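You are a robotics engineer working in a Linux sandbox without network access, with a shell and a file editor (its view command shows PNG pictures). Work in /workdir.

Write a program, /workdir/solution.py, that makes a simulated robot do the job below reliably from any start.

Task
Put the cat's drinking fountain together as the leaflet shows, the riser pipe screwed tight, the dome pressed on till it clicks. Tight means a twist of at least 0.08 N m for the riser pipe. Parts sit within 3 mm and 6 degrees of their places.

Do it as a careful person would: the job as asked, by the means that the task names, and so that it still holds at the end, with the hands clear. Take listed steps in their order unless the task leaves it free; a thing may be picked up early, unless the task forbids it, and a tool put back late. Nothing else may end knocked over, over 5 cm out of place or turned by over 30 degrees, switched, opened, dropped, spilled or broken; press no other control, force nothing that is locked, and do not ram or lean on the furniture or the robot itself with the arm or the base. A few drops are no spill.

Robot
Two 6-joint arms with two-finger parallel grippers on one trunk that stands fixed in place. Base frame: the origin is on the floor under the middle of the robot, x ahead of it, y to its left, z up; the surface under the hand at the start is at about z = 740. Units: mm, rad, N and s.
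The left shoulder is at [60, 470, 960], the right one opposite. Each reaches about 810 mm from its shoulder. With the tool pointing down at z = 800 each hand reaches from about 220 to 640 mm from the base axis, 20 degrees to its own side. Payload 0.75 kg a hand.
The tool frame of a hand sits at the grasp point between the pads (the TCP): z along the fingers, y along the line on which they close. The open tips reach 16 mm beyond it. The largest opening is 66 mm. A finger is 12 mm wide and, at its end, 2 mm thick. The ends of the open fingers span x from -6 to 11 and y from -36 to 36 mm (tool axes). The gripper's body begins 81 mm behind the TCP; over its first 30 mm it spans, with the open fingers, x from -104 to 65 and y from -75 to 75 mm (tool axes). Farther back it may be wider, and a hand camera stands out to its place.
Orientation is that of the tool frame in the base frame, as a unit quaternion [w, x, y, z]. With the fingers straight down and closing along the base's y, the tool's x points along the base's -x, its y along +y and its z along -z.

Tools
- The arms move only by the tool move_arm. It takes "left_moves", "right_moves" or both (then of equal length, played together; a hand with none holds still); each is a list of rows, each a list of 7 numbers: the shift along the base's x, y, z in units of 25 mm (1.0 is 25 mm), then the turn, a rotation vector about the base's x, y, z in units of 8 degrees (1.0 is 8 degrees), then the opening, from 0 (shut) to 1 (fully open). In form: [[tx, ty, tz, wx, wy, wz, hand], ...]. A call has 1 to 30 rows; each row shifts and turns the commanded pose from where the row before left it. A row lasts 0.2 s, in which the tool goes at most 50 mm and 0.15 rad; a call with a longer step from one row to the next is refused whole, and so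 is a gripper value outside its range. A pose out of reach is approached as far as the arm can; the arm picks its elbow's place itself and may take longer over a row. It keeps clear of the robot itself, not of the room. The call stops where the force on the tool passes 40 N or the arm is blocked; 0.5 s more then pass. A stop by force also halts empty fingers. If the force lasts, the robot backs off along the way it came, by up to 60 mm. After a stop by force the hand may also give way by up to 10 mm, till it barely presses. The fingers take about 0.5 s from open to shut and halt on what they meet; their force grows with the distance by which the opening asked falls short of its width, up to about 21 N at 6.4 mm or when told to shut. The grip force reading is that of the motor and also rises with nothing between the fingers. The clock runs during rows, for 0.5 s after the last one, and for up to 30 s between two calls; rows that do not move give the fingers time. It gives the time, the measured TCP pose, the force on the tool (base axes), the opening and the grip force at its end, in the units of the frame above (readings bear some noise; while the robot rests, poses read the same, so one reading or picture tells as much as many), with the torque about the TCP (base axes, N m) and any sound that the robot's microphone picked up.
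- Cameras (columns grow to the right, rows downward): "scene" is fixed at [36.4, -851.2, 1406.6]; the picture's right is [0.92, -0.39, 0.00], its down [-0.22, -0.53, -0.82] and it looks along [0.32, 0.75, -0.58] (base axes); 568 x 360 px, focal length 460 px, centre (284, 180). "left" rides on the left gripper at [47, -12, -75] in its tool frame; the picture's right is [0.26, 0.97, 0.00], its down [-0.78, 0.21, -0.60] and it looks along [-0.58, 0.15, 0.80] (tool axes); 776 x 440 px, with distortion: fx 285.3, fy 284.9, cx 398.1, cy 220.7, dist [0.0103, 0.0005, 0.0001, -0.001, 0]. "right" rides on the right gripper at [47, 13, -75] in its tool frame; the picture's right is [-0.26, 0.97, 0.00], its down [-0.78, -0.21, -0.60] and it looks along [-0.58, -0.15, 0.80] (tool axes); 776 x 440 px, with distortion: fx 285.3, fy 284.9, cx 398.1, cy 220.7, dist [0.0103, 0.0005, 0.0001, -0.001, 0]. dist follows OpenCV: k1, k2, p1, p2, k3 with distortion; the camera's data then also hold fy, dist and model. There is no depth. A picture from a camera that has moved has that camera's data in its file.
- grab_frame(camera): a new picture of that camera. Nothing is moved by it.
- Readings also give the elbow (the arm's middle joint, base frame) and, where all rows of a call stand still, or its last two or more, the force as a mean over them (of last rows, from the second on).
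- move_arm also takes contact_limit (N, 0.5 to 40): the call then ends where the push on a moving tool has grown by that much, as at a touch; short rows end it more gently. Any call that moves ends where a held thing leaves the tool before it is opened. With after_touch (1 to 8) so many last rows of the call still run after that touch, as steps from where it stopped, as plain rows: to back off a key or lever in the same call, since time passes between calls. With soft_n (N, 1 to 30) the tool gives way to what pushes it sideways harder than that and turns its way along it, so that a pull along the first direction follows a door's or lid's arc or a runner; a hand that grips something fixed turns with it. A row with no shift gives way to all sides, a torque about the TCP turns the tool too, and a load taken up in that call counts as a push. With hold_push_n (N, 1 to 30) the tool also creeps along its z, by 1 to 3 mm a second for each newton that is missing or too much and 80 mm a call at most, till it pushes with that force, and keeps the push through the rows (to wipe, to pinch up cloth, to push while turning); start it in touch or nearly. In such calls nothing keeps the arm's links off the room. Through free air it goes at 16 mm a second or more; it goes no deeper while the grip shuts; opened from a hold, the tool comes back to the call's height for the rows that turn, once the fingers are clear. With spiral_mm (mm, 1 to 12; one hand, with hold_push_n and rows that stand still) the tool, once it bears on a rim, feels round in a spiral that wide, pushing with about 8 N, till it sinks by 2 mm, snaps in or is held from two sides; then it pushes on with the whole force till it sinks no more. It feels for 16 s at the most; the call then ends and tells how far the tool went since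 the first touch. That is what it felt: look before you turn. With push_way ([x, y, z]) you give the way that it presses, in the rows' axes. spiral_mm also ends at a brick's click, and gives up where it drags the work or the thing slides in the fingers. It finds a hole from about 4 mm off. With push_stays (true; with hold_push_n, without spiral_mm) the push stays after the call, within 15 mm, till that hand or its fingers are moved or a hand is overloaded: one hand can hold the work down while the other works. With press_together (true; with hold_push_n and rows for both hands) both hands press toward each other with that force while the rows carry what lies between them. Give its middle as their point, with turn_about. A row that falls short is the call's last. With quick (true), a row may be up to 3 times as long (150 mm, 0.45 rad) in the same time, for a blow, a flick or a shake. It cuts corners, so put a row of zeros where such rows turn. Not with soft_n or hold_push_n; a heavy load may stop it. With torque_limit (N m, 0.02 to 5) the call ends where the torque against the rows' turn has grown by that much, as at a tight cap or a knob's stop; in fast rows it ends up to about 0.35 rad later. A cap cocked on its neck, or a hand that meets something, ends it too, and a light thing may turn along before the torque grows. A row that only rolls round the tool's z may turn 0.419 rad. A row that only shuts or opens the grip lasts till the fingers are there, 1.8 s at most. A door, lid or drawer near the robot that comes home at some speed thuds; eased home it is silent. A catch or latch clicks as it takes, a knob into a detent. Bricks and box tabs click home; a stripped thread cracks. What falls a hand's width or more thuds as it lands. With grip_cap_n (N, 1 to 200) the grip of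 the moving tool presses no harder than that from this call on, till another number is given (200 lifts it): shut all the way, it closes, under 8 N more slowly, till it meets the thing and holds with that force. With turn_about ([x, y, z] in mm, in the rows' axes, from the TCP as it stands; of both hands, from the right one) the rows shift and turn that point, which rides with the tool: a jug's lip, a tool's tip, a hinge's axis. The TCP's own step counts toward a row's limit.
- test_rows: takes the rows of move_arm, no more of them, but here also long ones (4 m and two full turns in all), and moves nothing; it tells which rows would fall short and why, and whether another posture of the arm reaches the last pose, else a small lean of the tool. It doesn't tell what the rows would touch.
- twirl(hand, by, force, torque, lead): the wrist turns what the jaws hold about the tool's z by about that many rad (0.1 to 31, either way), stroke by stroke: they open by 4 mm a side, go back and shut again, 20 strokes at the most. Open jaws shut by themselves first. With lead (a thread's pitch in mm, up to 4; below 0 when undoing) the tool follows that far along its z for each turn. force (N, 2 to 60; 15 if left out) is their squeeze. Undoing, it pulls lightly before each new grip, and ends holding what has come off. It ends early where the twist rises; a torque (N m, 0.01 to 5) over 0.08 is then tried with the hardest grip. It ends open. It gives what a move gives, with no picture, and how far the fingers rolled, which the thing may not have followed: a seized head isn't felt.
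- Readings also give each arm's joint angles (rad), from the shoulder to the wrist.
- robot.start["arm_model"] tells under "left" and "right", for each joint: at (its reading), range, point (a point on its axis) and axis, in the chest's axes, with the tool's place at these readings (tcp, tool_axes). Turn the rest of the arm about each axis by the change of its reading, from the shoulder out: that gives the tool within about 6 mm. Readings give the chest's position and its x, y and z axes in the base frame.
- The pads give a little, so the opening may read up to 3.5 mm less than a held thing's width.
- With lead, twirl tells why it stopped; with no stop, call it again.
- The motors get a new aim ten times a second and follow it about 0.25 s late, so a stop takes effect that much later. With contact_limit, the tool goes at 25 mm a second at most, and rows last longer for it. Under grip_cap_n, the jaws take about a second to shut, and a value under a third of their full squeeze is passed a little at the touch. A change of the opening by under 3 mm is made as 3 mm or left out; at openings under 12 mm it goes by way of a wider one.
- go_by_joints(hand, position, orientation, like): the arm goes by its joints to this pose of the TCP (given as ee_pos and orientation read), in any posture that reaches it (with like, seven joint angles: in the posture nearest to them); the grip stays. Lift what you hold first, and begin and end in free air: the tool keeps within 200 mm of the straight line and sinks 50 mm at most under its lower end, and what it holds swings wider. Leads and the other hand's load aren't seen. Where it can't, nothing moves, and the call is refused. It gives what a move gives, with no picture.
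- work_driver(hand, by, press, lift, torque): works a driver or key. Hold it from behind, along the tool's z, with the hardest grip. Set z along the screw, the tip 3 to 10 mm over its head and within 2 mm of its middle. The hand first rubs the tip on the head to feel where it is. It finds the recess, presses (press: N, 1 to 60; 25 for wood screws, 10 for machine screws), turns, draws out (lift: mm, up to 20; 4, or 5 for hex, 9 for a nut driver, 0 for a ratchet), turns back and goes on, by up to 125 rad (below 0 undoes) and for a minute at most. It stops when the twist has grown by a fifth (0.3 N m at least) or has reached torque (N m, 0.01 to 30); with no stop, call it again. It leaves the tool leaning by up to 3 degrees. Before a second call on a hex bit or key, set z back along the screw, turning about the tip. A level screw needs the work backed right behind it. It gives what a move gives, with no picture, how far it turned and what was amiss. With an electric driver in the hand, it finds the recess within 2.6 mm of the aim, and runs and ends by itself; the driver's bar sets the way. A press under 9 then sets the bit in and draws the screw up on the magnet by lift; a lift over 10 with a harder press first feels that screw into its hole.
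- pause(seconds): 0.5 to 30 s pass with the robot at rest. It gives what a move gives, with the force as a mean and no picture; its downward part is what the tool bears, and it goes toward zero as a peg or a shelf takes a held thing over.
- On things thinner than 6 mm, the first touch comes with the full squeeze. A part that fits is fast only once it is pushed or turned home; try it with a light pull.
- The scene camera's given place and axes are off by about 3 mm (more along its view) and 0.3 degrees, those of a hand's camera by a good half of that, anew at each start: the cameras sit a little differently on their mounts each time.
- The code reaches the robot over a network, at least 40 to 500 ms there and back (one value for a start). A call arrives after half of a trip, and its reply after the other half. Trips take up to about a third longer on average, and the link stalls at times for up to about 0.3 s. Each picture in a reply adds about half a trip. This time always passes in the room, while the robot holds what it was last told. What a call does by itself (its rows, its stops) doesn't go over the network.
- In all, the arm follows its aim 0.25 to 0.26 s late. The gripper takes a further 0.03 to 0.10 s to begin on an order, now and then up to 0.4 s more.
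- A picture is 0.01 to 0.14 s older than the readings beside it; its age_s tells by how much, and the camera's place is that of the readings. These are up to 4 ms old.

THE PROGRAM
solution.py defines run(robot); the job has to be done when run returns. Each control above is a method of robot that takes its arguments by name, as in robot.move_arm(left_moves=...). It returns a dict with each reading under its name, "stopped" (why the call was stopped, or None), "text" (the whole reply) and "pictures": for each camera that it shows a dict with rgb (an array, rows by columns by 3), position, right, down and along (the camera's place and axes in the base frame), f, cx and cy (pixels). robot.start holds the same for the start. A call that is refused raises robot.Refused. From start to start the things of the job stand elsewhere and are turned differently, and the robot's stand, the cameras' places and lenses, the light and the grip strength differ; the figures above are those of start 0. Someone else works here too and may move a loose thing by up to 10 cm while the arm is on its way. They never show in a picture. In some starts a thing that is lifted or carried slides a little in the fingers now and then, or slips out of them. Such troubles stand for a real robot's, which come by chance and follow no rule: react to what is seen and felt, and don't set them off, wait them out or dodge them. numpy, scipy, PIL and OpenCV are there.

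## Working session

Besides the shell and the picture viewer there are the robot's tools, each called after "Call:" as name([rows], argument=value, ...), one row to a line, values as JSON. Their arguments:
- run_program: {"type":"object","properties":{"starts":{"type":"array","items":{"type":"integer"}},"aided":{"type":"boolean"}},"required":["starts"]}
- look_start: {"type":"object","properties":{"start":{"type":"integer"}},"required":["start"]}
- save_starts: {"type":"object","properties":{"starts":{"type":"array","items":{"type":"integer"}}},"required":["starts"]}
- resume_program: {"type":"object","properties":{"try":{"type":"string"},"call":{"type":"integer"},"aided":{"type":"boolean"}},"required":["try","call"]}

Start 0 reads:
clock: 0.0
left_ee_pos: [344.4, 76.9, 1027.4]
left_orientation: [-0.007, 0.003, 1.0, 0.01]
left_contact_force: [0.3, 0.4, -0.4]
left_wrist_torque: [-0.04, 0.0, 0.04]
left_finger_gap: 66.1
left_grip_force: 0.0
left_joint angles: [0.944, 0.48, 0.0, 0.995, 0.0, 1.691, 0.939]
left_elbow: [171.8, 315.0, 1199.0]
right_ee_pos: [400.6, -254.6, 1011.1]
right_orientation: [-0.009, -0.002, 1.0, -0.006]
right_contact_force: [-0.3, 0.3, 0.1]
right_wrist_torque: [-0.03, -0.01, 0.0]
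right_finger_gap: 66.1
right_grip_force: 0.0
right_joint angles: [0.564, 0.169, 0.0, 1.517, 0.0, 1.477, 0.56]
right_elbow: [151.9, -411.9, 1246.0]
chest position: [-0.0, 0.0, 960.2]
chest axes: [[1.0, 0.0, 0.0], [0.0, 1.0, 0.0], [0.0, 0.0, 1.0]]
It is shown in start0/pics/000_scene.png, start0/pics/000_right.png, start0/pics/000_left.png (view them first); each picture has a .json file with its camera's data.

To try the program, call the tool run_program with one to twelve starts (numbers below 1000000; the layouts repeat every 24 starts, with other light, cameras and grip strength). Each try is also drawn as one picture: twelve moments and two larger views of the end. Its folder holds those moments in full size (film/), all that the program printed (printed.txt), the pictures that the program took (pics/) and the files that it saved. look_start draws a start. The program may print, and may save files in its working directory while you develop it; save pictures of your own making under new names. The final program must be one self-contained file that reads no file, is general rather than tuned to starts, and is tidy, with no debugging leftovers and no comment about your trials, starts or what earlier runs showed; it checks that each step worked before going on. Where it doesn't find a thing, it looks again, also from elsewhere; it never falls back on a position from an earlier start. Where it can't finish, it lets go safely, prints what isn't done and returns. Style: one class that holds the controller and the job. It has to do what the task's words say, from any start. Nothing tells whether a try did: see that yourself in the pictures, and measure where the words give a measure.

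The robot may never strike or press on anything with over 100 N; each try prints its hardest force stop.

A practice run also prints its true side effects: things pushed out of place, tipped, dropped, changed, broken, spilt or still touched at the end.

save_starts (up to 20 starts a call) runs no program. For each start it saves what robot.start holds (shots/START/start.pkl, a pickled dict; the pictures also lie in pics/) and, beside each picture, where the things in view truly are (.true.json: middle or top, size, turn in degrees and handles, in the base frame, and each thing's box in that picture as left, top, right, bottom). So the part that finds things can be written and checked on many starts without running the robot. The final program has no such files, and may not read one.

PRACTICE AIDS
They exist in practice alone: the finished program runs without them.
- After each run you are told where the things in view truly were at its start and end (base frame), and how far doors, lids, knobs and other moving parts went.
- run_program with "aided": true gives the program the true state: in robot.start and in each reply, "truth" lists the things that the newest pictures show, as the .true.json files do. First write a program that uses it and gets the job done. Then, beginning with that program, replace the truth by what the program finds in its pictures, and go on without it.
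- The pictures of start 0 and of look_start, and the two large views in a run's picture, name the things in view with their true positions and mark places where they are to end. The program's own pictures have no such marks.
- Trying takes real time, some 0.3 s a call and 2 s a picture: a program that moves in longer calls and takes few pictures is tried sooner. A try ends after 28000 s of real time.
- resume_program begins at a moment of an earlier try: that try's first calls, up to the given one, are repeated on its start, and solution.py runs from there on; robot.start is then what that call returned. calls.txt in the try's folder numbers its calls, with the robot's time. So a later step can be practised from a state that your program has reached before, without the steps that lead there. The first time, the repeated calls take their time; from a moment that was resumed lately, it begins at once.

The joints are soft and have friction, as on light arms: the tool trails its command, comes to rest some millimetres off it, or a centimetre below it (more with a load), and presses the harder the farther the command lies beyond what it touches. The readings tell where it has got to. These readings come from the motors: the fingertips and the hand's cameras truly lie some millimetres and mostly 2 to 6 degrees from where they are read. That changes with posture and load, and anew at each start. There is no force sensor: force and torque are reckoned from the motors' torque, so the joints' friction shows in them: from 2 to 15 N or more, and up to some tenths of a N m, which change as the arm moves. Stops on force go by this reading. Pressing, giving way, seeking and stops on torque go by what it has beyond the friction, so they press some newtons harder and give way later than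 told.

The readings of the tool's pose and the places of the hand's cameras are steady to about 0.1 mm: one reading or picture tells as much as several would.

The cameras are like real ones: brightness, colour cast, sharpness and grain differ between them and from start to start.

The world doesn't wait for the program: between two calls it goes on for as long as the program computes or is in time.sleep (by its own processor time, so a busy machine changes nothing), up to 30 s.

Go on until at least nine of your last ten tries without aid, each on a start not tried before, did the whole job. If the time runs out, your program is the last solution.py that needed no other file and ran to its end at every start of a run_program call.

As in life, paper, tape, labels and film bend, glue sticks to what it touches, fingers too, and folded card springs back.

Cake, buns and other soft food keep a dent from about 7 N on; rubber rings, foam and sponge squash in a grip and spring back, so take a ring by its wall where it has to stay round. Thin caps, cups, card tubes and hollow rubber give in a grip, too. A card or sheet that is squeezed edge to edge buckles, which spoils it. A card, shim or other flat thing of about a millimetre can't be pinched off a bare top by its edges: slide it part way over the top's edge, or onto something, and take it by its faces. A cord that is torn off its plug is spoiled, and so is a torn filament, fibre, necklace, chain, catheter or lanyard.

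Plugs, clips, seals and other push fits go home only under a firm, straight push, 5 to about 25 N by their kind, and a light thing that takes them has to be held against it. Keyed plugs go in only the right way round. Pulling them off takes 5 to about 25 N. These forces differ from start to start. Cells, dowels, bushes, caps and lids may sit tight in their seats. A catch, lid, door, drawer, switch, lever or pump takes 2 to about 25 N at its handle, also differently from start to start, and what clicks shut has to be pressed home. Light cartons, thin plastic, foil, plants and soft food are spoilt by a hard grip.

```bash
cd /workdir; ls -laR . | head -50; cat start0/pics/*.json; nproc; python3 -c "import cv2, scipy, numpy; print(cv2.__version__, scipy.__version__, numpy.__version__)"
```

```text
.:
total 16
drwxr-xr-x  4 agent agent 4096 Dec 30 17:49 .
drwxr-xr-x 22 root  root  4096 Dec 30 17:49 ..
drwxr-xr-x  2 agent agent 4096 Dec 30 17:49 pics
drwxr-xr-x  3 agent agent 4096 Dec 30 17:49 start0

./pics:
total 8
drwxr-xr-x 2 agent agent 4096 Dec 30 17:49 .
drwxr-xr-x 4 agent agent 4096 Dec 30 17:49 ..

./start0:
total 12
drwxr-xr-x 3 agent agent 4096 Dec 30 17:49 .
drwxr-xr-x 4 agent agent 4096 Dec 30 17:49 ..
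drwxr-xr-x 2 agent agent 4096 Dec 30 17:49 pics

./start0/pics:
total 1236
drwxr-xr-x 2 agent agent   4096 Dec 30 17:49 .
drwxr-xr-x 3 agent agent   4096 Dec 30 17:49 ..
-rw-r--r-- 1 agent agent    270 Jan  1  1970 000_left.json
-rw-r--r-- 1 agent agent 436110 Jan  1  1970 000_left.png
-rw-r--r-- 1 agent agent    275 Jan  1  1970 000_right.json
-rw-r--r-- 1 agent agent 453578 Jan  1  1970 000_right.png
-rw-r--r-- 1 agent agent    193 Jan  1  1970 000_scene.json
-rw-r--r-- 1 agent agent 349625 Jan  1  1970 000_scene.png
{"position": [297.7, 62.5, 1102.8], "right": [-0.25, 0.9679, 0.0239], "down": [0.7865, 0.1886, 0.5882], "along": [0.5648, 0.1658, -0.8084], "f": 285.3, "cx": 398.1, "cy": 220.7, "fy": 284.9, "dist": [0.0103, 0.0005, 0.0001, -0.001, 0], "model": "radial", "age_s": 0.022}{"position": [354.1, -241.4, 1087.2], "right": [0.2537, 0.9672, -0.0159], "down": [0.7878, -0.197, 0.5837], "along": [0.5613, -0.1606, -0.8119], "f": 285.3, "cx": 398.1, "cy": 220.7, "fy": 284.9, "dist": [0.0103, 0.0005, 0.0001, -0.001, 0], "model": "radial", "age_s": 0.024}{"position": [36.4, -851.2, 1406.6], "right": [0.9218, -0.3876, 0.0], "down": [-0.224, -0.5328, -0.816], "along": [0.3163, 0.7522, -0.578], "f": 460.0, "cx": 284.0, "cy": 180.0, "age_s": 0.053}2
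4.12.0 1.16.1 2.3.5
```

View /workdir/start0/pics/000_scene.png

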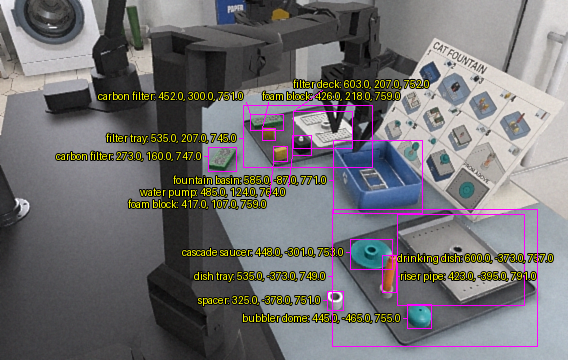

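View /workdir/start0/pics/000_right.png

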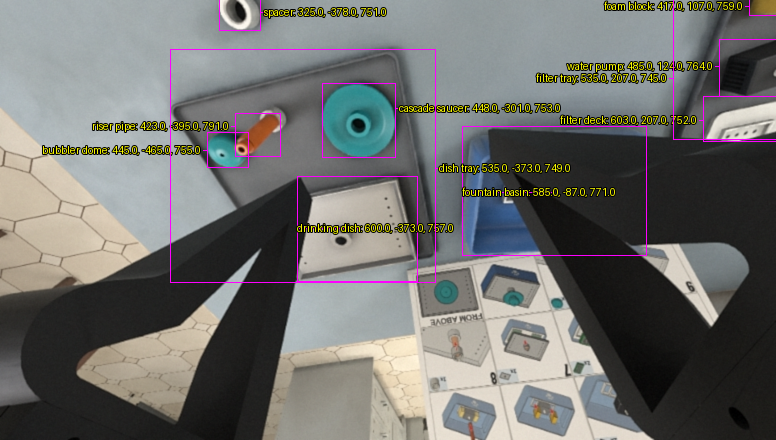

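View /workdir/start0/pics/000_left.png

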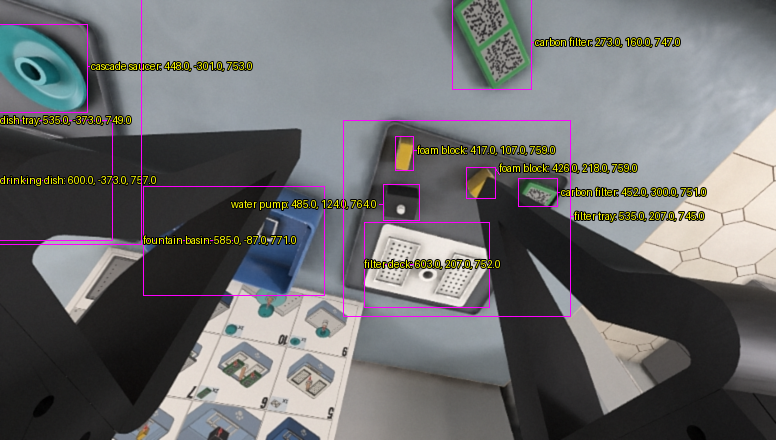

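Call:
save_starts(starts=[0,1,2,3,4,5,6,7,8,9,10,11])

```text
shots/0: start.pkl, pics/000_scene.true.json, pics/000_right.true.json, pics/000_left.true.json
shots/1: start.pkl, pics/000_scene.true.json, pics/000_right.true.json, pics/000_left.true.json
shots/2: start.pkl, pics/000_scene.true.json, pics/000_right.true.json, pics/000_left.true.json
shots/3: start.pkl, pics/000_scene.true.json, pics/000_right.true.json, pics/000_left.true.json
shots/4: start.pkl, pics/000_scene.true.json, pics/000_right.true.json, pics/000_left.true.json
shots/5: start.pkl, pics/000_scene.true.json, pics/000_right.true.json, pics/000_left.true.json
shots/6: start.pkl, pics/000_scene.true.json, pics/000_right.true.json, pics/000_left.true.json
shots/7: start.pkl, pics/000_scene.true.json, pics/000_right.true.json, pics/000_left.true.json
shots/8: start.pkl, pics/000_scene.true.json, pics/000_right.true.json, pics/000_left.true.json
shots/9: start.pkl, pics/000_scene.true.json, pics/000_right.true.json, pics/000_left.true.json
shots/10: start.pkl, pics/000_scene.true.json, pics/000_right.true.json, pics/000_left.true.json
shots/11: start.pkl, pics/000_scene.true.json, pics/000_right.true.json, pics/000_left.true.json
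```

Call:
look_start(start=1)

```text
clock: 0.0
left_ee_pos: [317.7, 157.2, 1056.9]
left_orientation: [-0.006, 0.001, 1.0, 0.008]
left_contact_force: [-0.1, -0.2, -0.1]
left_wrist_torque: [0.02, 0.03, 0.01]
left_finger_gap: 66.0
left_grip_force: 0.0
left_joint angles: [0.881, 0.169, 0.0, 1.363, 0.002, 1.628, 0.88]
left_elbow: [130.0, 386.0, 1246.0]
right_ee_pos: [321.9, -145.7, 1003.8]
right_orientation: [-0.006, -0.002, 1.0, -0.007]
right_contact_force: [-0.4, -0.9, -0.1]
right_wrist_torque: [-0.01, -0.02, 0.03]
right_finger_gap: 66.0
right_grip_force: 0.1
right_joint angles: [0.89, 0.216, 0.0, 1.477, 0.002, 1.466, 0.885]
right_elbow: [137.0, -374.9, 1240.0]
chest position: [-0.1, -0.2, 960.1]
chest axes: [[1.0, 0.0, 0.0], [0.0, 1.0, 0.0], [0.0, 0.0, 1.0]]
pictures: runs/002_start1/pics/000_scene.png, runs/002_start1/pics/000_right.png, runs/002_start1/pics/000_left.png
```

```bash
cd /workdir; ls -R shots/0 runs; cat shots/0/pics/000_scene.true.json; echo; python3 -c "
import pickle
s=pickle.load(open('shots/0/start.pkl','rb'))
for k,v in s.items():
    if k=='pictures':
        for c,p in v.items(): print(c,{a:(b.shape if hasattr(b,'shape') and b.ndim>1 else b) for a,b in p.items()})
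    else: print(k,':',v)
"
```

```text
runs:
002_start1

runs/002_start1:
pics

runs/002_start1/pics:
000_left.json
000_left.png
000_right.json
000_right.png
000_scene.json
000_scene.png

shots/0:
pics
start.pkl

shots/0/pics:
000_left.json
000_left.png
000_left.true.json
000_right.json
000_right.png
000_right.true.json
000_scene.json
000_scene.png
000_scene.true.json
{"time_s": 0.0, "things": [{"name": "fountain basin", "centre": [585.0, -87.0, 771.0], "size": [200.0, 150.0, 62.0], "yaw": 80.0, "tilt": 0, "foot_top_z": [740.0, 802.0], "box": [333, 140, 422, 213]}, {"name": "water pump", "centre": [485.0, 124.0, 764.0], "size": [44.0, 36.0, 41.0], "yaw": -82.0, "tilt": 0, "foot_top_z": [744.0, 785.0], "box": [292, 135, 311, 155]}, {"name": "foam block", "centre": [426.0, 218.0, 759.0], "size": [16.0, 34.0, 30.0], "yaw": 63.0, "tilt": 0, "foot_top_z": [744.0, 774.0], "box": [262, 128, 275, 140]}, {"name": "foam block", "centre": [417.0, 107.0, 759.0], "size": [16.0, 34.0, 30.0], "yaw": -84.0, "tilt": 0, "foot_top_z": [744.0, 774.0], "box": [273, 146, 287, 161]}, {"name": "filter deck", "centre": [603.0, 207.0, 752.0], "size": [189.0, 139.0, 17.0], "yaw": -90.0, "tilt": 0, "foot_top_z": [744.0, 761.0], "box": [293, 111, 352, 148]}, {"name": "carbon filter", "centre": [452.0, 300.0, 751.0], "size": [45.0, 90.0, 15.0], "yaw": -93.0, "tilt": 0, "foot_top_z": [744.0, 759.0], "box": [250, 114, 283, 130]}, {"name": "carbon filter", "centre": [273.0, 160.0, 747.0], "size": [45.0, 90.0, 15.0], "yaw": 143.0, "tilt": 0, "foot_top_z": [740.0, 755.0], "box": [208, 147, 236, 171]}, {"name": "drinking dish", "centre": [600.0, -373.0, 757.0], "size": [200.0, 150.0, 26.0], "yaw": -90.0, "tilt": 0, "foot_top_z": [744.0, 770.0], "box": [397, 214, 524, 305]}, {"name": "spacer", "centre": [325.0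, -378.0, 751.0], "size": [27.0, 26.0, 22.0], "yaw": 77.0, "tilt": 0, "foot_top_z": [740.0, 762.0], "box": [327, 291, 343, 310]}, {"name": "cascade saucer", "centre": [448.0, -301.0, 753.0], "size": [84.0, 84.0, 18.0], "yaw": -90.0, "tilt": 0, "foot_top_z": [744.0, 762.0], "box": [350, 239, 392, 269]}, {"name": "riser pipe", "centre": [423.0, -395.0, 791.0], "size": [16.0, 16.0, 95.0], "yaw": -90.0, "tilt": 0, "foot_top_z": [744.0, 839.0], "box": [382, 255, 396, 292]}, {"name": "bubbler dome", "centre": [445.0, -465.0, 755.0], "size": [40.0, 40.0, 22.0], "yaw": -90.0, "tilt": 0, "foot_top_z": [744.0, 766.0], "box": [407, 304, 431, 328]}, {"name": "dish tray", "centre": [535.0, -373.0, 749.0], "size": [260.0, 300.0, 19.0], "yaw": -90.0, "tilt": 0, "foot_top_z": [740.0, 759.0], "box": [332, 209, 537, 346]}, {"name": "filter tray", "centre": [535.0, 207.0, 745.0], "size": [260.0, 300.0, 11.0], "yaw": -90.0, "tilt": 0, "foot_top_z": [740.0, 751.0], "box": [243, 105, 372, 167]}]}
stopped : None
text : clock: 0.0
left_ee_pos: [344.4, 76.9, 1027.4]
left_orientation: [-0.007, 0.003, 1.0, 0.01]
left_contact_force: [0.3, 0.4, -0.4]
left_wrist_torque: [-0.04, 0.0, 0.04]
left_finger_gap: 66.1
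left_grip_force: 0.0
left_joint angles: [0.944, 0.48, 0.0, 0.995, 0.0, 1.691, 0.939]
left_elbow: [171.8, 315.0, 1199.0]
right_ee_pos: [400.6, -254.6, 1011.1]
right_orientation: [-0.009, -0.002, 1.0, -0.006]
right_contact_force: [-0.3, 0.3, 0.1]
right_wrist_torque: [-0.03, -0.01, 0.0]
right_finger_gap: 66.1
right_grip_force: 0.0
right_joint angles: [0.564, 0.169, 0.0, 1.517, 0.0, 1.477, 0.56]
right_elbow: [151.9, -411.9, 1246.0]
chest position: [-0.0, 0.0, 960.2]
chest axes: [[1.0, 0.0, 0.0], [0.0, 1.0, 0.0], [0.0, 0.0, 1.0]]
clock : 0.0
left_ee_pos : [344.4, 76.9, 1027.4]
left_orientation : [-0.007, 0.003, 1.0, 0.01]
left_contact_force : [0.3, 0.4, -0.4]
left_wrist_torque : [-0.04, 0.0, 0.04]
left_finger_gap : 66.1
left_grip_force : 0.0
left_joint angles : [0.944, 0.48, 0.0, 0.995, 0.0, 1.691, 0.939]
left_elbow : [171.8, 315.0, 1199.0]
right_ee_pos : [400.6, -254.6, 1011.1]
right_orientation : [-0.009, -0.002, 1.0, -0.006]
right_contact_force : [-0.3, 0.3, 0.1]
right_wrist_torque : [-0.03, -0.01, 0.0]
right_finger_gap : 66.1
right_grip_force : 0.0
right_joint angles : [0.564, 0.169, 0.0, 1.517, 0.0, 1.477, 0.56]
right_elbow : [151.9, -411.9, 1246.0]
chest position : [-0.0, 0.0, 960.2]
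chest axes : [[1.0, 0.0, 0.0], [0.0, 1.0, 0.0], [0.0, 0.0, 1.0]]
scene {'position': array([  36.4, -851.2, 1406.6]), 'right': array([ 0.9218, -0.3876,  0.    ]), 'down': array([-0.224 , -0.5328, -0.816 ]), 'along': array([ 0.3163,  0.7522, -0.578 ]), 'f': 460.0, 'cx': 284.0, 'cy': 180.0, 'age_s': 0.053, 'rgb': (360, 568, 3)}
right {'position': array([ 354.1, -241.4, 1087.2]), 'right': array([ 0.2537,  0.9672, -0.0159]), 'down': array([ 0.7878, -0.197 ,  0.5837]), 'along': array([ 0.5613, -0.1606, -0.8119]), 'f': 285.3, 'cx': 398.1, 'cy': 220.7, 'fy': 284.9, 'dist': array([ 0.0103,  0.0005,  0.0001, -0.001 ,  0.    ]), 'model': 'radial', 'age_s': 0.024, 'rgb': (440, 776, 3)}
left {'position': array([ 297.7,   62.5, 1102.8]), 'right': array([-0.25  ,  0.9679,  0.0239]), 'down': array([0.7865, 0.1886, 0.5882]), 'along': array([ 0.5648,  0.1658, -0.8084]), 'f': 285.3, 'cx': 398.1, 'cy': 220.7, 'fy': 284.9, 'dist': array([ 0.0103,  0.0005,  0.0001, -0.001 ,  0.    ]), 'model': 'radial', 'age_s': 0.022, 'rgb': (440, 776, 3)}
arm_model : {'left': {'at': [0.9444, 0.47997, 0.0, 0.99536, 0.00052, 1.69087, 0.93846], 'range': [[-3.05433, 3.05433], [-1.81514, 1.22173], [0.0, 0.0], [0.03491, 3.10669], [-3.05433, 3.05433], [-1.8326, 2.19911], [-3.05433, 3.05433]], 'point': [[60.0, 470.0, -48.1], [60.0, 470.0, 0.0], [60.0, 470.0, 0.0], [172.2, 315.0, 238.6], [288.9, 153.7, 257.6], [347.2, 73.0, 267.2], [345.7, 75.1, 162.5]], 'axis': [[0.0, 0.0, -1.0], [0.8102, 0.5862, 0.0], [0.0, 0.0, 0.0], [0.8102, 0.5862, 0.0], [-0.5835, 0.8065, -0.0953], [0.8102, 0.5861, -0.0006], [0.0149, -0.0197, 0.9997]], 'slides': [False, False, False, False, False, False, False], 'tcp': [344.3, 76.9, 67.5], 'tool_axes': [[-0.9999, 0.0052, 0.0143], [0.0054, 0.9998, 0.0196], [-0.0141, 0.0197, -0.9997]]}, 'right':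 {'at': [0.56426, 0.16947, 0.0, 1.51756, -0.00035, 1.47637, 0.56043], 'range': [[-3.05433, 3.05433], [-1.81514, 1.22173], [0.0, 0.0], [0.03491, 3.10669], [-3.05433, 3.05433], [-1.8326, 2.19911], [-3.05433, 3.05433]], 'point': [[60.0, -470.0, -48.0], [60.0, -470.0, 0.0], [60.0, -470.0, 0.0], [152.3, -411.6, 285.7], [320.2, -305.3, 262.5], [404.1, -252.2, 250.9], [402.2, -253.4, 146.2]], 'axis': [[0.0, 0.0, 1.0], [-0.5348, 0.845, 0.0], [0.0, 0.0, 0.0], [-0.5348, 0.845, 0.0], [0.8393, 0.5312, -0.1159], [-0.5348, 0.845, -0.0004], [-0.0181, -0.0119, -0.9998]], 'slides': [False, False, False, False, False, False, False], 'tcp': [400.6, -254.6, 51.2], 'tool_axes': [[-0.9998, -0.003, 0.0173], [-0.0032, 0.9999, -0.0119], [-0.0173, -0.0119, -0.9998]]}}
```

View /workdir/runs/002_start1/pics/000_scene.png

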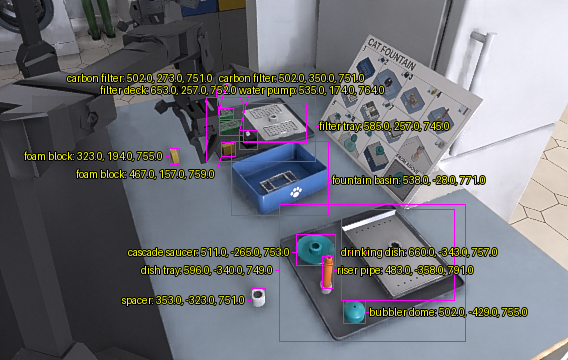

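Call:
save_starts(starts=[12,13,14,15,16,17,18,19,20,21,22,23])

```text
shots/12: start.pkl, pics/000_scene.true.json, pics/000_right.true.json, pics/000_left.true.json
shots/13: start.pkl, pics/000_scene.true.json, pics/000_right.true.json, pics/000_left.true.json
shots/14: start.pkl, pics/000_scene.true.json, pics/000_right.true.json, pics/000_left.true.json
shots/15: start.pkl, pics/000_scene.true.json, pics/000_right.true.json, pics/000_left.true.json
shots/16: start.pkl, pics/000_scene.true.json, pics/000_right.true.json, pics/000_left.true.json
shots/17: start.pkl, pics/000_scene.true.json, pics/000_right.true.json, pics/000_left.true.json
shots/18: start.pkl, pics/000_scene.true.json, pics/000_right.true.json, pics/000_left.true.json
shots/19: start.pkl, pics/000_scene.true.json, pics/000_right.true.json, pics/000_left.true.json
shots/20: start.pkl, pics/000_scene.true.json, pics/000_right.true.json, pics/000_left.true.json
shots/21: start.pkl, pics/000_scene.true.json, pics/000_right.true.json, pics/000_left.true.json
shots/22: start.pkl, pics/000_scene.true.json, pics/000_right.true.json, pics/000_left.true.json
shots/23: start.pkl, pics/000_scene.true.json, pics/000_right.true.json, pics/000_left.true.json
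```

```bash
cd /workdir; cat > summ.py <<'E'
import json,pickle,numpy as np
from PIL import Image
for s in range(24):
    th={}
    for c in ['scene','left','right']:
        for t in json.load(open(f'shots/{s}/pics/000_{c}.true.json'))['things']:
            th[(t['name'],tuple(t['centre']))]=t
    st=pickle.load(open(f'shots/{s}/start.pkl','rb'))
    print('---',s, st['left_ee_pos'],st['right_ee_pos'],st['pictures']['scene']['position'],st['pictures']['scene']['f'],st['chest position'])
    for k,t in sorted(th.items()):
        print('   ',t['name'],t['centre'],t['size'],t['yaw'],t['tilt'],t['foot_top_z'])
E
python3 summ.py > summ.txt; head -130 summ.txt
```

```text
--- 0 [344.4, 76.9, 1027.4] [400.6, -254.6, 1011.1] [  36.4 -851.2 1406.6] 460.0 [-0.0, 0.0, 960.2]
    bubbler dome [445.0, -465.0, 755.0] [40.0, 40.0, 22.0] -90.0 0 [744.0, 766.0]
    carbon filter [273.0, 160.0, 747.0] [45.0, 90.0, 15.0] 143.0 0 [740.0, 755.0]
    carbon filter [452.0, 300.0, 751.0] [45.0, 90.0, 15.0] -93.0 0 [744.0, 759.0]
    cascade saucer [448.0, -301.0, 753.0] [84.0, 84.0, 18.0] -90.0 0 [744.0, 762.0]
    dish tray [535.0, -373.0, 749.0] [260.0, 300.0, 19.0] -90.0 0 [740.0, 759.0]
    drinking dish [600.0, -373.0, 757.0] [200.0, 150.0, 26.0] -90.0 0 [744.0, 770.0]
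    filter deck [603.0, 207.0, 752.0] [189.0, 139.0, 17.0] -90.0 0 [744.0, 761.0]
    filter tray [535.0, 207.0, 745.0] [260.0, 300.0, 11.0] -90.0 0 [740.0, 751.0]
    foam block [417.0, 107.0, 759.0] [16.0, 34.0, 30.0] -84.0 0 [744.0, 774.0]
    foam block [426.0, 218.0, 759.0] [16.0, 34.0, 30.0] 63.0 0 [744.0, 774.0]
    fountain basin [585.0, -87.0, 771.0] [200.0, 150.0, 62.0] 80.0 0 [740.0, 802.0]
    riser pipe [423.0, -395.0, 791.0] [16.0, 16.0, 95.0] -90.0 0 [744.0, 839.0]
    spacer [325.0, -378.0, 751.0] [27.0, 26.0, 22.0] 77.0 0 [740.0, 762.0]
    water pump [485.0, 124.0, 764.0] [44.0, 36.0, 41.0] -82.0 0 [744.0, 785.0]
--- 1 [317.7, 157.2, 1056.9] [321.9, -145.7, 1003.8] [ 191.  -763.6 1434.8] 414.1 [-0.1, -0.2, 960.1]
    bubbler dome [502.0, -429.0, 755.0] [40.0, 40.0, 22.0] -92.0 0 [744.0, 766.0]
    carbon filter [502.0, 273.0, 751.0] [45.0, 90.0, 15.0] -87.0 0 [744.0, 759.0]
    carbon filter [502.0, 350.0, 751.0] [45.0, 90.0, 15.0] -93.0 0 [744.0, 759.0]
    cascade saucer [511.0, -265.0, 753.0] [84.0, 84.0, 18.0] -92.0 0 [744.0, 762.0]
    dish tray [596.0, -340.0, 749.0] [260.0, 300.0, 19.0] -92.0 0 [740.0, 759.0]
    drinking dish [660.0, -343.0, 757.0] [200.0, 150.0, 26.0] -92.0 0 [744.0, 770.0]
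    filter deck [653.0, 257.0, 752.0] [189.0, 139.0, 17.0] -90.0 0 [744.0, 761.0]
    filter tray [585.0, 257.0, 745.0] [260.0, 300.0, 11.0] -90.0 0 [740.0, 751.0]
    foam block [323.0, 194.0, 755.0] [16.0, 34.0, 30.0] -2.0 0 [740.0, 770.0]
    foam block [467.0, 157.0, 759.0] [16.0, 34.0, 30.0] -84.0 0 [744.0, 774.0]
    fountain basin [538.0, -28.0, 771.0] [200.0, 150.0, 62.0] -173.0 0 [740.0, 802.0]
    riser pipe [483.0, -358.0, 791.0] [16.0, 16.0, 95.0] -92.0 0 [744.0, 839.0]
    spacer [353.0, -323.0, 751.0] [27.0, 26.0, 22.0] 94.0 0 [740.0, 762.0]
    water pump [535.0, 174.0, 764.0] [44.0, 36.0, 41.0] -82.0 0 [744.0, 785.0]
--- 2 [371.2, 192.6, 1024.7] [280.0, -69.2, 1049.9] [ 277.5 -661.4 1525.6] 387.2 [0.1, -0.0, 960.1]
    bubbler dome [495.0, -365.0, 755.0] [40.0, 40.0, 22.0] -90.0 0 [744.0, 766.0]
    carbon filter [502.0, 323.0, 751.0] [45.0, 90.0, 15.0] -87.0 0 [744.0, 759.0]
    carbon filter [502.0, 400.0, 751.0] [45.0, 90.0, 15.0] -93.0 0 [744.0, 759.0]
    cascade saucer [498.0, -201.0, 753.0] [84.0, 84.0, 18.0] -90.0 0 [744.0, 762.0]
    drinking dish [650.0, -273.0, 757.0] [200.0, 150.0, 26.0] -90.0 0 [744.0, 770.0]
    filter deck [653.0, 307.0, 752.0] [189.0, 139.0, 17.0] -90.0 0 [744.0, 761.0]
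    filter tray [585.0, 307.0, 745.0] [260.0, 300.0, 11.0] -90.0 0 [740.0, 751.0]
    foam block [404.0, 260.0, 755.0] [16.0, 34.0, 30.0] -45.0 0 [740.0, 770.0]
    foam block [467.0, 207.0, 759.0] [16.0, 34.0, 30.0] -84.0 0 [744.0, 774.0]
    fountain basin [604.0, 37.0, 771.0] [200.0, 150.0, 62.0] 157.0 0 [740.0, 802.0]
    riser pipe [473.0, -295.0, 791.0] [16.0, 16.0, 95.0] -90.0 0 [744.0, 839.0]
    spacer [516.0, -294.0, 755.0] [27.0, 26.0, 22.0] 95.0 0 [744.0, 766.0]
    water pump [535.0, 224.0, 764.0] [44.0, 36.0, 41.0] -82.0 0 [744.0, 785.0]
--- 3 [275.8, 87.5, 1078.8] [330.6, -123.4, 1044.0] [ 146.8 -841.9 1405.3] 430.4 [0.0, 0.0, 959.9]
    bubbler dome [445.0, -465.0, 755.0] [40.0, 40.0, 22.0] -90.0 0 [744.0, 766.0]
    carbon filter [445.0, 297.0, 751.0] [45.0, 90.0, 15.0] -88.0 0 [744.0, 759.0]
    carbon filter [452.0, 221.0, 751.0] [45.0, 90.0, 15.0] -82.0 0 [744.0, 759.0]
    cascade saucer [448.0, -301.0, 753.0] [84.0, 84.0, 18.0] -90.0 0 [744.0, 762.0]
    dish tray [535.0, -373.0, 749.0] [260.0, 300.0, 19.0] -90.0 0 [740.0, 759.0]
    drinking dish [600.0, -373.0, 757.0] [200.0, 150.0, 26.0] -90.0 0 [744.0, 770.0]
    filter deck [604.0, 219.0, 752.0] [189.0, 139.0, 17.0] -85.0 0 [744.0, 761.0]
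    filter tray [536.0, 212.0, 745.0] [260.0, 300.0, 11.0] -85.0 0 [740.0, 751.0]
    foam block [423.0, 152.0, 759.0] [16.0, 34.0, 30.0] -91.0 0 [744.0, 774.0]
    foam block [427.0, 102.0, 759.0] [16.0, 34.0, 30.0] -79.0 0 [744.0, 774.0]
    fountain basin [580.0, -70.0, 771.0] [200.0, 150.0, 62.0] -76.0 0 [740.0, 802.0]
    riser pipe [423.0, -395.0, 791.0] [16.0, 16.0, 95.0] -90.0 0 [744.0, 839.0]
    spacer [483.0, -403.0, 755.0] [27.0, 26.0, 22.0] -90.0 0 [744.0, 766.0]
    water pump [494.0, 125.0, 764.0] [44.0, 36.0, 41.0] -77.0 0 [744.0, 785.0]
--- 4 [387.8, 154.5, 962.0] [302.5, -182.9, 1080.6] [ 235.8 -764.7 1563.5] 446.2 [0.1, -0.2, 960.1]
    bubbler dome [495.0, -465.0, 755.0] [40.0, 40.0, 22.0] -90.0 0 [744.0, 766.0]
    carbon filter [359.0, 166.0, 747.0] [45.0, 90.0, 15.0] -19.0 0 [740.0, 755.0]
    carbon filter [502.0, 300.0, 751.0] [45.0, 90.0, 15.0] -93.0 0 [744.0, 759.0]
    cascade saucer [498.0, -301.0, 753.0] [84.0, 84.0, 18.0] -90.0 0 [744.0, 762.0]
    drinking dish [650.0, -373.0, 757.0] [200.0, 150.0, 26.0] -90.0 0 [744.0, 770.0]
    filter deck [653.0, 207.0, 752.0] [189.0, 139.0, 17.0] -90.0 0 [744.0, 761.0]
    filter tray [585.0, 207.0, 745.0] [260.0, 300.0, 11.0] -90.0 0 [740.0, 751.0]
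    foam block [467.0, 107.0, 759.0] [16.0, 34.0, 30.0] -84.0 0 [744.0, 774.0]
    foam block [521.0, 249.0, 759.0] [16.0, 34.0, 30.0] 106.0 0 [744.0, 774.0]
    fountain basin [587.0, -96.0, 771.0] [200.0, 150.0, 62.0] 0.0 0 [740.0, 802.0]
    riser pipe [473.0, -395.0, 791.0] [16.0, 16.0, 95.0] -90.0 0 [744.0, 839.0]
    spacer [533.0, -403.0, 755.0] [27.0, 26.0, 22.0] -90.0 0 [744.0, 766.0]
    water pump [535.0, 124.0, 764.0] [44.0, 36.0, 41.0] -82.0 0 [744.0, 785.0]
--- 5 [364.6, 203.7, 1029.5] [330.5, -124.7, 1014.7] [ 334.7 -751.4 1500. ] 376.8 [0.1, -0.0, 959.9]
    bubbler dome [445.0, -415.0, 755.0] [40.0, 40.0, 22.0] -90.0 0 [744.0, 766.0]
    carbon filter [442.0, 347.0, 751.0] [45.0, 90.0, 15.0] 78.0 0 [744.0, 759.0]
    carbon filter [452.0, 273.0, 751.0] [45.0, 90.0, 15.0] -87.0 0 [744.0, 759.0]
    cascade saucer [448.0, -251.0, 753.0] [84.0, 84.0, 18.0] -90.0 0 [744.0, 762.0]
    dish tray [535.0, -323.0, 749.0] [260.0, 300.0, 19.0] -90.0 0 [740.0, 759.0]
    drinking dish [600.0, -323.0, 757.0] [200.0, 150.0, 26.0] -90.0 0 [744.0, 770.0]
    filter deck [603.0, 257.0, 752.0] [189.0, 139.0, 17.0] -90.0 0 [744.0, 761.0]
    filter tray [535.0, 257.0, 745.0] [260.0, 300.0, 11.0] -90.0 0 [740.0, 751.0]
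    foam block [335.0, 217.0, 755.0] [16.0, 34.0, 30.0] 140.0 0 [740.0, 770.0]
    foam block [417.0, 157.0, 759.0] [16.0, 34.0, 30.0] -84.0 0 [744.0, 774.0]
    fountain basin [550.0, -3.0, 771.0] [200.0, 150.0, 62.0] -91.0 0 [740.0, 802.0]
    riser pipe [423.0, -345.0, 791.0] [16.0, 16.0, 95.0] -90.0 0 [744.0, 839.0]
    spacer [483.0, -353.0, 755.0] [27.0, 26.0, 22.0] -90.0 0 [744.0, 766.0]
    water pump [485.0, 174.0, 764.0] [44.0, 36.0, 41.0] -82.0 0 [744.0, 785.0]
--- 6 [318.0, 156.0, 1021.9] [327.1, -131.6, 1040.0] [ 269.5 -678.5 1576.2] 372.6 [0.0, 0.0, 959.9]
    bubbler dome [445.0, -415.0, 755.0] [40.0, 40.0, 22.0] -90.0 0 [744.0, 766.0]
    carbon filter [452.0, 273.0, 751.0] [45.0, 90.0, 15.0] -87.0 0 [744.0, 759.0]
    carbon filter [452.0, 350.0, 751.0] [45.0, 90.0, 15.0] -93.0 0 [744.0, 759.0]
    cascade saucer [448.0, -251.0, 753.0] [84.0, 84.0, 18.0] -90.0 0 [744.0, 762.0]
    dish tray [535.0, -323.0, 749.0] [260.0, 300.0, 19.0] -90.0 0 [740.0, 759.0]
    drinking dish [600.0, -323.0, 757.0] [200.0, 150.0, 26.0] -90.0 0 [744.0, 770.0]
    filter deck [603.0, 257.0, 752.0] [189.0, 139.0, 17.0] -90.0 0 [744.0, 761.0]
    filter tray [535.0, 257.0, 745.0] [260.0, 300.0, 11.0] -90.0 0 [740.0, 751.0]
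    foam block [329.0, 179.0, 755.0] [16.0, 34.0, 30.0] -5.0 0 [740.0, 770.0]
    foam block [417.0, 157.0, 759.0] [16.0, 34.0, 30.0] -84.0 0 [744.0, 774.0]
    fountain basin [482.0, 11.0, 771.0] [200.0, 150.0, 62.0] 0.0 0 [740.0, 802.0]
    riser pipe [423.0, -345.0, 791.0] [16.0, 16.0, 95.0] -90.0 0 [744.0, 839.0]
    spacer [222.0, -290.0, 751.0] [27.0, 26.0, 22.0] -90.0 0 [740.0, 762.0]
    water pump [485.0, 174.0, 764.0] [44.0, 36.0, 41.0] -82.0 0 [744.0, 785.0]
--- 7 [330.3, 125.8, 984.8] [270.0, -102.5, 1068.2] [ 254.9 -718.  1580.1] 421.9 [0.2, 0.1, 960.1]
    bubbler dome [445.0, -465.0, 755.0] [40.0, 40.0, 22.0] -90.0 0 [744.0, 766.0]
    carbon filter [452.0, 223.0, 751.0] [45.0, 90.0, 15.0] -87.0 0 [744.0, 759.0]
    carbon filter [452.0, 300.0, 751.0] [45.0, 90.0, 15.0] -93.0 0 [744.0, 759.0]
    cascade saucer [448.0, -301.0, 753.0] [84.0, 84.0, 18.0] -90.0 0 [744.0, 762.0]
    drinking dish [600.0, -373.0, 757.0] [200.0, 150.0, 26.0] -90.0 0 [744.0, 770.0]
    filter deck [603.0, 207.0, 752.0] [189.0, 139.0, 17.0] -90.0 0 [744.0, 761.0]
    filter tray [535.0, 207.0, 745.0] [260.0, 300.0, 11.0] -90.0 0 [740.0, 751.0]
    foam block [308.0, 199.0, 755.0] [16.0, 34.0, 30.0] -94.0 0 [740.0, 770.0]
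    foam block [417.0, 107.0, 759.0] [16.0, 34.0, 30.0] -84.0 0 [744.0, 774.0]
    fountain basin [506.0, -53.0, 771.0] [200.0, 150.0, 62.0] -100.0 0 [740.0, 802.0]
    riser pipe [423.0, -395.0, 791.0] [16.0, 16.0, 95.0] -90.0 0 [744.0, 839.0]
    spacer [483.0, -403.0, 755.0] [27.0, 26.0, 22.0] -90.0 0 [744.0, 766.0]
    water pump [485.0, 124.0, 764.0] [44.0, 36.0, 41.0] -82.0 0 [744.0, 785.0]
--- 8 [270.5, 102.5, 1077.7] [372.7, -187.8, 990.8] [-108.8 -620.  1954.6] 494.5 [0.1, -0.2, 959.9]
    bubbler dome [445.0, -465.0, 755.0] [40.0, 40.0, 22.0] -90.0 0 [744.0, 766.0]
    carbon filter [452.0, 223.0, 751.0] [45.0, 90.0, 15.0] -87.0 0 [744.0, 759.0]
    carbon filter [452.0, 300.0, 751.0] [45.0, 90.0, 15.0] -93.0 0 [744.0, 759.0]
    cascade saucer [448.0, -301.0, 753.0] [84.0, 84.0, 18.0] -90.0 0 [744.0, 762.0]
    dish tray [535.0, -373.0, 749.0] [260.0, 300.0, 19.0] -90.0 0 [740.0, 759.0]
    drinking dish [600.0, -373.0, 757.0] [200.0, 150.0, 26.0] -90.0 0 [744.0, 770.0]
    filter deck [603.0, 207.0, 752.0] [189.0, 139.0, 17.0] -90.0 0 [744.0, 761.0]
    filter tray [535.0, 207.0, 745.0] [260.0, 300.0, 11.0] -90.0 0 [740.0, 751.0]
    foam block [287.0, 161.0, 755.0] [16.0, 34.0, 30.0] 23.0 0 [740.0, 770.0]
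    foam block [417.0, 107.0, 759.0] [16.0, 34.0, 30.0] -84.0 0 [744.0, 774.0]
    fountain basin [561.0, -57.0, 771.0] [200.0, 150.0, 62.0] 153.0 0 [740.0, 802.0]
    riser pipe [423.0, -395.0, 791.0] [16.0, 16.0, 95.0] -90.0 0 [744.0, 839.0]
```

```bash
cd /workdir; python3 - <<'E'
import re,collections
d=collections.defaultdict(list)
for l in open('summ.txt'):
    if l.startswith('---'): s=int(l.split()[1]); print(l.strip()); continue
    m=re.match(r'\s+([a-z ]+) (\[.*?\]) (\[.*?\]) (\S+) (\S+) (\[.*\])',l)
    c=eval(m[2]); d[m[1]].append(f"{s}:({c[0]:.0f},{c[1]:.0f},{eval(m[6])[0]:.0f}|{float(m[4]):.0f}{'' if m[5]=='0' else ' T'+m[5]})")
for k,v in d.items(): print(k, ' '.join(v))
E
python3 - <<'E'
import pickle,numpy as np
from PIL import Image
for b in range(2):
    im=Image.new('RGB',(568*3,360*4))
    for i in range(12):
        st=pickle.load(open(f'/workdir/shots/{b*12+i}/start.pkl','rb'))
        im.paste(Image.fromarray(st['pictures']['scene']['rgb']),(568*(i%3),360*(i//3)))
    im.save(f'/workdir/pics/scenes{b}.png')
E
```

```text
--- 0 [344.4, 76.9, 1027.4] [400.6, -254.6, 1011.1] [  36.4 -851.2 1406.6] 460.0 [-0.0, 0.0, 960.2]
--- 1 [317.7, 157.2, 1056.9] [321.9, -145.7, 1003.8] [ 191.  -763.6 1434.8] 414.1 [-0.1, -0.2, 960.1]
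--- 2 [371.2, 192.6, 1024.7] [280.0, -69.2, 1049.9] [ 277.5 -661.4 1525.6] 387.2 [0.1, -0.0, 960.1]
--- 3 [275.8, 87.5, 1078.8] [330.6, -123.4, 1044.0] [ 146.8 -841.9 1405.3] 430.4 [0.0, 0.0, 959.9]
--- 4 [387.8, 154.5, 962.0] [302.5, -182.9, 1080.6] [ 235.8 -764.7 1563.5] 446.2 [0.1, -0.2, 960.1]
--- 5 [364.6, 203.7, 1029.5] [330.5, -124.7, 1014.7] [ 334.7 -751.4 1500. ] 376.8 [0.1, -0.0, 959.9]
--- 6 [318.0, 156.0, 1021.9] [327.1, -131.6, 1040.0] [ 269.5 -678.5 1576.2] 372.6 [0.0, 0.0, 959.9]
--- 7 [330.3, 125.8, 984.8] [270.0, -102.5, 1068.2] [ 254.9 -718.  1580.1] 421.9 [0.2, 0.1, 960.1]
--- 8 [270.5, 102.5, 1077.7] [372.7, -187.8, 990.8] [-108.8 -620.  1954.6] 494.5 [0.1, -0.2, 959.9]
--- 9 [327.6, 133.3, 1052.6] [328.5, -130.4, 1020.5] [-166.  -623.6 1913.9] 494.5 [0.0, -0.0, 960.0]
--- 10 [324.7, 140.8, 1031.0] [320.9, -148.4, 1053.4] [ 216.3 -848.9 1403.2] 415.3 [-0.0, -0.1, 960.0]
--- 11 [375.2, 183.5, 1012.6] [333.3, -116.5, 1051.3] [ 176.   601.6 1676.4] 400.0 [-0.2, 0.1, 959.9]
--- 12 [338.0, 101.7, 990.1] [359.4, -212.8, 1041.8] [ 190.1  651.4 1934.7] 494.5 [0.2, -0.1, 960.1]
--- 13 [338.6, 288.0, 1028.7] [347.8, -49.1, 959.4] [ 318.4  673.3 1611.6] 393.9 [0.0, -0.0, 960.0]
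--- 14 [338.2, 102.0, 1011.1] [355.7, -220.0, 1061.3] [ 117.7 -838.  1377.7] 494.5 [0.0, 0.0, 960.0]
--- 15 [352.7, 224.5, 1065.8] [395.4, -130.3, 961.3] [-303.5 -970.  2022.5] 494.5 [0.1, 0.1, 960.0]
--- 16 [259.8, 128.2, 1081.8] [344.2, -72.4, 987.7] [-153.7 -605.9 1882.3] 494.5 [0.1, 0.0, 959.9]
--- 17 [327.7, 133.0, 1042.2] [328.6, -130.4, 1036.5] [ 155.7 -750.8 1501.9] 421.1 [0.1, -0.1, 959.9]
--- 18 [387.0, 287.3, 1016.3] [331.6, -119.6, 1031.2] [ 249.7 -711.3 1466. ] 391.4 [0.2, -0.1, 959.9]
--- 19 [331.4, 123.9, 1029.2] [305.4, -179.0, 1080.8] [-182.3 -687.  1947.6] 494.5 [-0.1, 0.1, 960.1]
--- 20 [383.4, 164.8, 962.1] [370.3, -192.3, 1016.6] [ 134.7 -826.6 1397.6] 424.9 [0.0, 0.1, 960.1]
--- 21 [385.2, 310.0, 1059.4] [350.7, -13.3, 985.5] [ -98.3 -569.3 1864.4] 494.5 [0.2, -0.1, 959.8]
--- 22 [341.7, 87.4, 987.2] [310.2, -169.8, 1067.7] [ 135.7 -798.4 1450.2] 408.3 [-0.0, -0.0, 959.7]
--- 23 [396.1, 240.3, 1038.0] [344.1, -75.7, 960.9] [ 121.4 1020.5 1656.5] 494.5 [0.0, 0.0, 960.0]
bubbler dome 0:(445,-465,744|-90) 1:(502,-429,744|-92) 2:(495,-365,744|-90) 3:(445,-465,744|-90) 4:(495,-465,744|-90) 5:(445,-415,744|-90) 6:(445,-415,744|-90) 7:(445,-465,744|-90) 8:(445,-465,744|-90) 9:(445,-465,744|-90) 10:(445,-465,744|-90) 11:(445,-365,744|-90) 12:(495,-465,744|-90) 13:(495,-315,744|-90) 14:(445,-465,744|-90) 15:(445,-365,744|-90) 16:(448,-375,744|-93) 17:(445,-465,744|-90) 18:(445,-365,744|-90) 19:(445,-465,744|-90) 20:(450,-473,744|-93) 21:(445,-265,744|-90) 22:(447,-478,744|-92) 23:(453,-378,744|-89)
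carbon filter 0:(273,160,740|143) 0:(452,300,744|-93) 1:(502,273,744|-87) 1:(502,350,744|-93) 2:(502,323,744|-87) 2:(502,400,744|-93) 3:(445,297,744|-88) 3:(452,221,744|-82) 4:(359,166,740|-19) 4:(502,300,744|-93) 5:(442,347,744|78) 5:(452,273,744|-87) 6:(452,273,744|-87) 6:(452,350,744|-93) 7:(452,223,744|-87) 7:(452,300,744|-93) 8:(452,223,744|-87) 8:(452,300,744|-93) 9:(452,300,744|-93) 9:(472,232,744|-97) 10:(452,223,744|-87) 10:(452,300,744|-93) 11:(278,253,740|-20) 11:(343,397,740|-156) 12:(502,223,744|-87) 12:(502,300,744|-93) 13:(502,373,744|-87) 13:(502,450,744|-93) 14:(449,296,744|-90) 14:(483,206,744|14) 15:(370,467,740|-73) 15:(452,323,744|-87) 16:(447,313,744|-154) 16:(452,400,744|-93) 17:(446,211,744|18) 17:(452,300,744|-93) 18:(452,323,744|-87) 18:(452,400,744|-93) 19:(295,149,740|167) 19:(452,300,744|-93) 20:(445,223,744|-88) 20:(445,300,744|-94) 21:(451,477,744|-92) 21:(452,400,744|-86) 22:(452,268,744|-93) 22:(472,187,744|80) 23:(452,323,744|-87) 23:(452,400,744|-93)
cascade saucer 0:(448,-301,744|-90) 1:(511,-265,744|-92) 2:(498,-201,744|-90) 3:(448,-301,744|-90) 4:(498,-301,744|-90) 5:(448,-251,744|-90) 6:(448,-251,744|-90) 7:(448,-301,744|-90) 8:(448,-301,744|-90) 9:(448,-301,744|-90) 10:(448,-301,744|-90) 11:(448,-201,744|-90) 12:(498,-301,744|-90) 13:(498,-151,744|-90) 14:(448,-301,744|-90) 15:(448,-201,744|-90) 16:(460,-212,744|-93) 17:(448,-301,744|-90) 18:(448,-201,744|-90) 19:(448,-301,744|-90) 20:(461,-309,744|-93) 21:(448,-101,744|-90) 22:(455,-314,744|-92) 23:(454,-214,744|-89)
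dish tray 0:(535,-373,740|-90) 1:(596,-340,740|-92) 3:(535,-373,740|-90) 5:(535,-323,740|-90) 6:(535,-323,740|-90) 8:(535,-373,740|-90) 9:(535,-373,740|-90) 10:(535,-373,740|-90) 11:(535,-273,740|-90) 12:(585,-373,740|-90) 13:(585,-223,740|-90) 14:(535,-373,740|-90) 15:(535,-273,740|-90) 16:(543,-288,740|-93) 17:(535,-373,740|-90) 18:(535,-273,740|-90) 20:(545,-385,740|-93) 21:(535,-173,740|-90) 23:(542,-284,740|-89)
drinking dish 0:(600,-373,744|-90) 1:(660,-343,744|-92) 2:(650,-273,744|-90) 3:(600,-373,744|-90) 4:(650,-373,744|-90) 5:(600,-323,744|-90) 6:(600,-323,744|-90) 7:(600,-373,744|-90) 8:(600,-373,744|-90) 9:(600,-373,744|-90) 10:(600,-373,744|-90) 11:(600,-273,744|-90) 12:(650,-373,744|-90) 13:(650,-223,744|-90) 14:(600,-373,744|-90) 15:(600,-273,744|-90) 16:(608,-292,744|-93) 17:(600,-373,744|-90) 18:(600,-273,744|-90) 19:(600,-373,744|-90) 20:(610,-388,744|-93) 21:(600,-173,744|-90) 22:(605,-391,744|-92) 23:(607,-283,744|-89)
filter deck 0:(603,207,744|-90) 1:(653,257,744|-90) 2:(653,307,744|-90) 3:(604,219,744|-85) 4:(653,207,744|-90) 5:(603,257,744|-90) 6:(603,257,744|-90) 7:(603,207,744|-90) 8:(603,207,744|-90) 9:(603,207,744|-90) 10:(603,207,744|-90) 11:(603,307,744|-90) 12:(653,207,744|-90) 13:(653,357,744|-90) 14:(604,210,744|-87) 15:(603,307,744|-90) 16:(603,307,744|-90) 17:(603,207,744|-90) 18:(603,307,744|-90) 19:(603,207,744|-90) 20:(596,205,744|-91) 21:(604,388,744|-89) 22:(603,174,744|-90) 23:(603,307,744|-90)
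filter tray 0:(535,207,740|-90) 1:(585,257,740|-90) 2:(585,307,740|-90) 3:(536,212,740|-85) 4:(585,207,740|-90) 5:(535,257,740|-90) 6:(535,257,740|-90) 7:(535,207,740|-90) 8:(535,207,740|-90) 9:(535,207,740|-90) 10:(535,207,740|-90) 11:(535,307,740|-90) 12:(585,207,740|-90) 13:(585,357,740|-90) 14:(537,207,740|-87) 15:(535,307,740|-90) 17:(535,207,740|-90) 18:(535,307,740|-90) 19:(535,207,740|-90) 20:(528,206,740|-91) 21:(536,386,740|-89) 22:(535,175,740|-90) 23:(535,307,740|-90)
foam block 0:(417,107,744|-84) 0:(426,218,744|63) 1:(323,194,740|-2) 1:(467,157,744|-84) 2:(404,260,740|-45) 2:(467,207,744|-84) 3:(423,152,744|-91) 3:(427,102,744|-79) 4:(467,107,744|-84) 4:(521,249,744|106) 5:(335,217,740|140) 5:(417,157,744|-84) 6:(329,179,740|-5) 6:(417,157,744|-84) 7:(308,199,740|-94) 7:(417,107,744|-84) 8:(287,161,740|23) 8:(417,107,744|-84) 9:(318,170,740|-120) 9:(417,107,744|-84) 10:(280,159,740|71) 10:(417,107,744|-84) 11:(417,207,744|-84) 11:(417,308,744|12) 12:(404,217,740|-176) 12:(467,107,744|-84) 13:(350,322,740|117) 13:(467,257,744|-84) 14:(279,172,740|104) 14:(424,101,744|-81) 15:(311,284,740|-5) 15:(417,207,744|-84) 16:(281,257,740|134) 16:(417,207,744|-84) 17:(324,205,740|-54) 17:(417,107,744|-84) 18:(362,320,740|97) 18:(417,207,744|-84) 19:(417,107,744|-84) 19:(417,157,744|-96) 20:(409,107,744|-85) 20:(422,164,744|-143) 21:(347,363,740|32) 21:(420,284,744|-83) 22:(287,167,740|19) 22:(416,75,744|-84) 23:(323,281,740|-37) 23:(417,207,744|-84)
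fountain basin 0:(585,-87,740|80) 1:(538,-28,740|-173) 2:(604,37,740|157) 3:(580,-70,740|-76) 4:(587,-96,740|0) 5:(550,-3,740|-91) 6:(482,11,740|0) 7:(506,-53,740|-100) 8:(561,-57,740|153) 9:(530,-67,740|-88) 10:(559,-69,740|107) 11:(555,20,740|53) 12:(590,-81,740|-112) 13:(595,98,740|-97) 14:(553,-74,740|-110) 15:(522,12,740|-177) 16:(521,12,740|82) 17:(542,-70,740|176) 18:(535,17,740|83) 19:(531,-96,740|-97) 20:(526,-66,740|-77) 21:(568,107,740|-155) 22:(552,-64,740|-6) 23:(528,27,740|103)
riser pipe 0:(423,-395,744|-90) 1:(483,-358,744|-92) 2:(473,-295,744|-90) 3:(423,-395,744|-90) 4:(473,-395,744|-90) 5:(423,-345,744|-90) 6:(423,-345,744|-90) 7:(423,-395,744|-90) 8:(423,-395,744|-90) 9:(423,-395,744|-90) 10:(423,-395,744|-90) 11:(423,-295,744|-90) 12:(473,-395,744|-90) 13:(473,-245,744|-90) 14:(423,-395,744|-90) 15:(423,-295,744|-90) 16:(430,-304,744|-93) 17:(423,-395,744|-90) 18:(423,-295,744|-90) 19:(423,-395,744|-90) 20:(432,-402,744|-93) 21:(423,-195,744|-90) 22:(427,-408,744|-92) 23:(430,-308,744|-89)
spacer 0:(325,-378,740|77) 1:(353,-323,740|94) 2:(516,-294,744|95) 3:(483,-403,744|-90) 4:(533,-403,744|-90) 5:(483,-353,744|-90) 6:(222,-290,740|-90) 7:(483,-403,744|-90) 8:(369,-402,740|111) 9:(472,-378,744|23) 10:(481,-391,744|57) 11:(483,-303,744|-90) 12:(533,-403,744|-90) 13:(533,-253,744|-90) 14:(469,-408,744|31) 15:(483,-303,744|-90) 16:(254,-240,740|155) 17:(463,-381,744|-93) 18:(483,-303,744|-90) 19:(483,-403,744|-90) 20:(251,-370,740|-150) 21:(483,-203,744|-90) 22:(249,-404,740|-1) 23:(484,-283,744|-178)
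water pump 0:(485,124,744|-82) 1:(535,174,744|-82) 2:(535,224,744|-82) 3:(494,125,744|-77) 4:(535,124,744|-82) 5:(485,174,744|-82) 6:(485,174,744|-82) 7:(485,124,744|-82) 8:(485,124,744|-82) 9:(485,124,744|-82) 10:(485,124,744|-82) 11:(485,224,744|-82) 12:(535,124,744|-82) 13:(535,274,744|-82) 14:(491,121,744|-79) 15:(485,224,744|-82) 16:(485,224,744|-82) 17:(485,124,744|-82) 18:(485,224,744|-82) 19:(485,124,744|-82) 20:(477,124,744|-83) 21:(488,302,744|-81) 22:(485,92,744|-82) 23:(485,224,744|-82)
```

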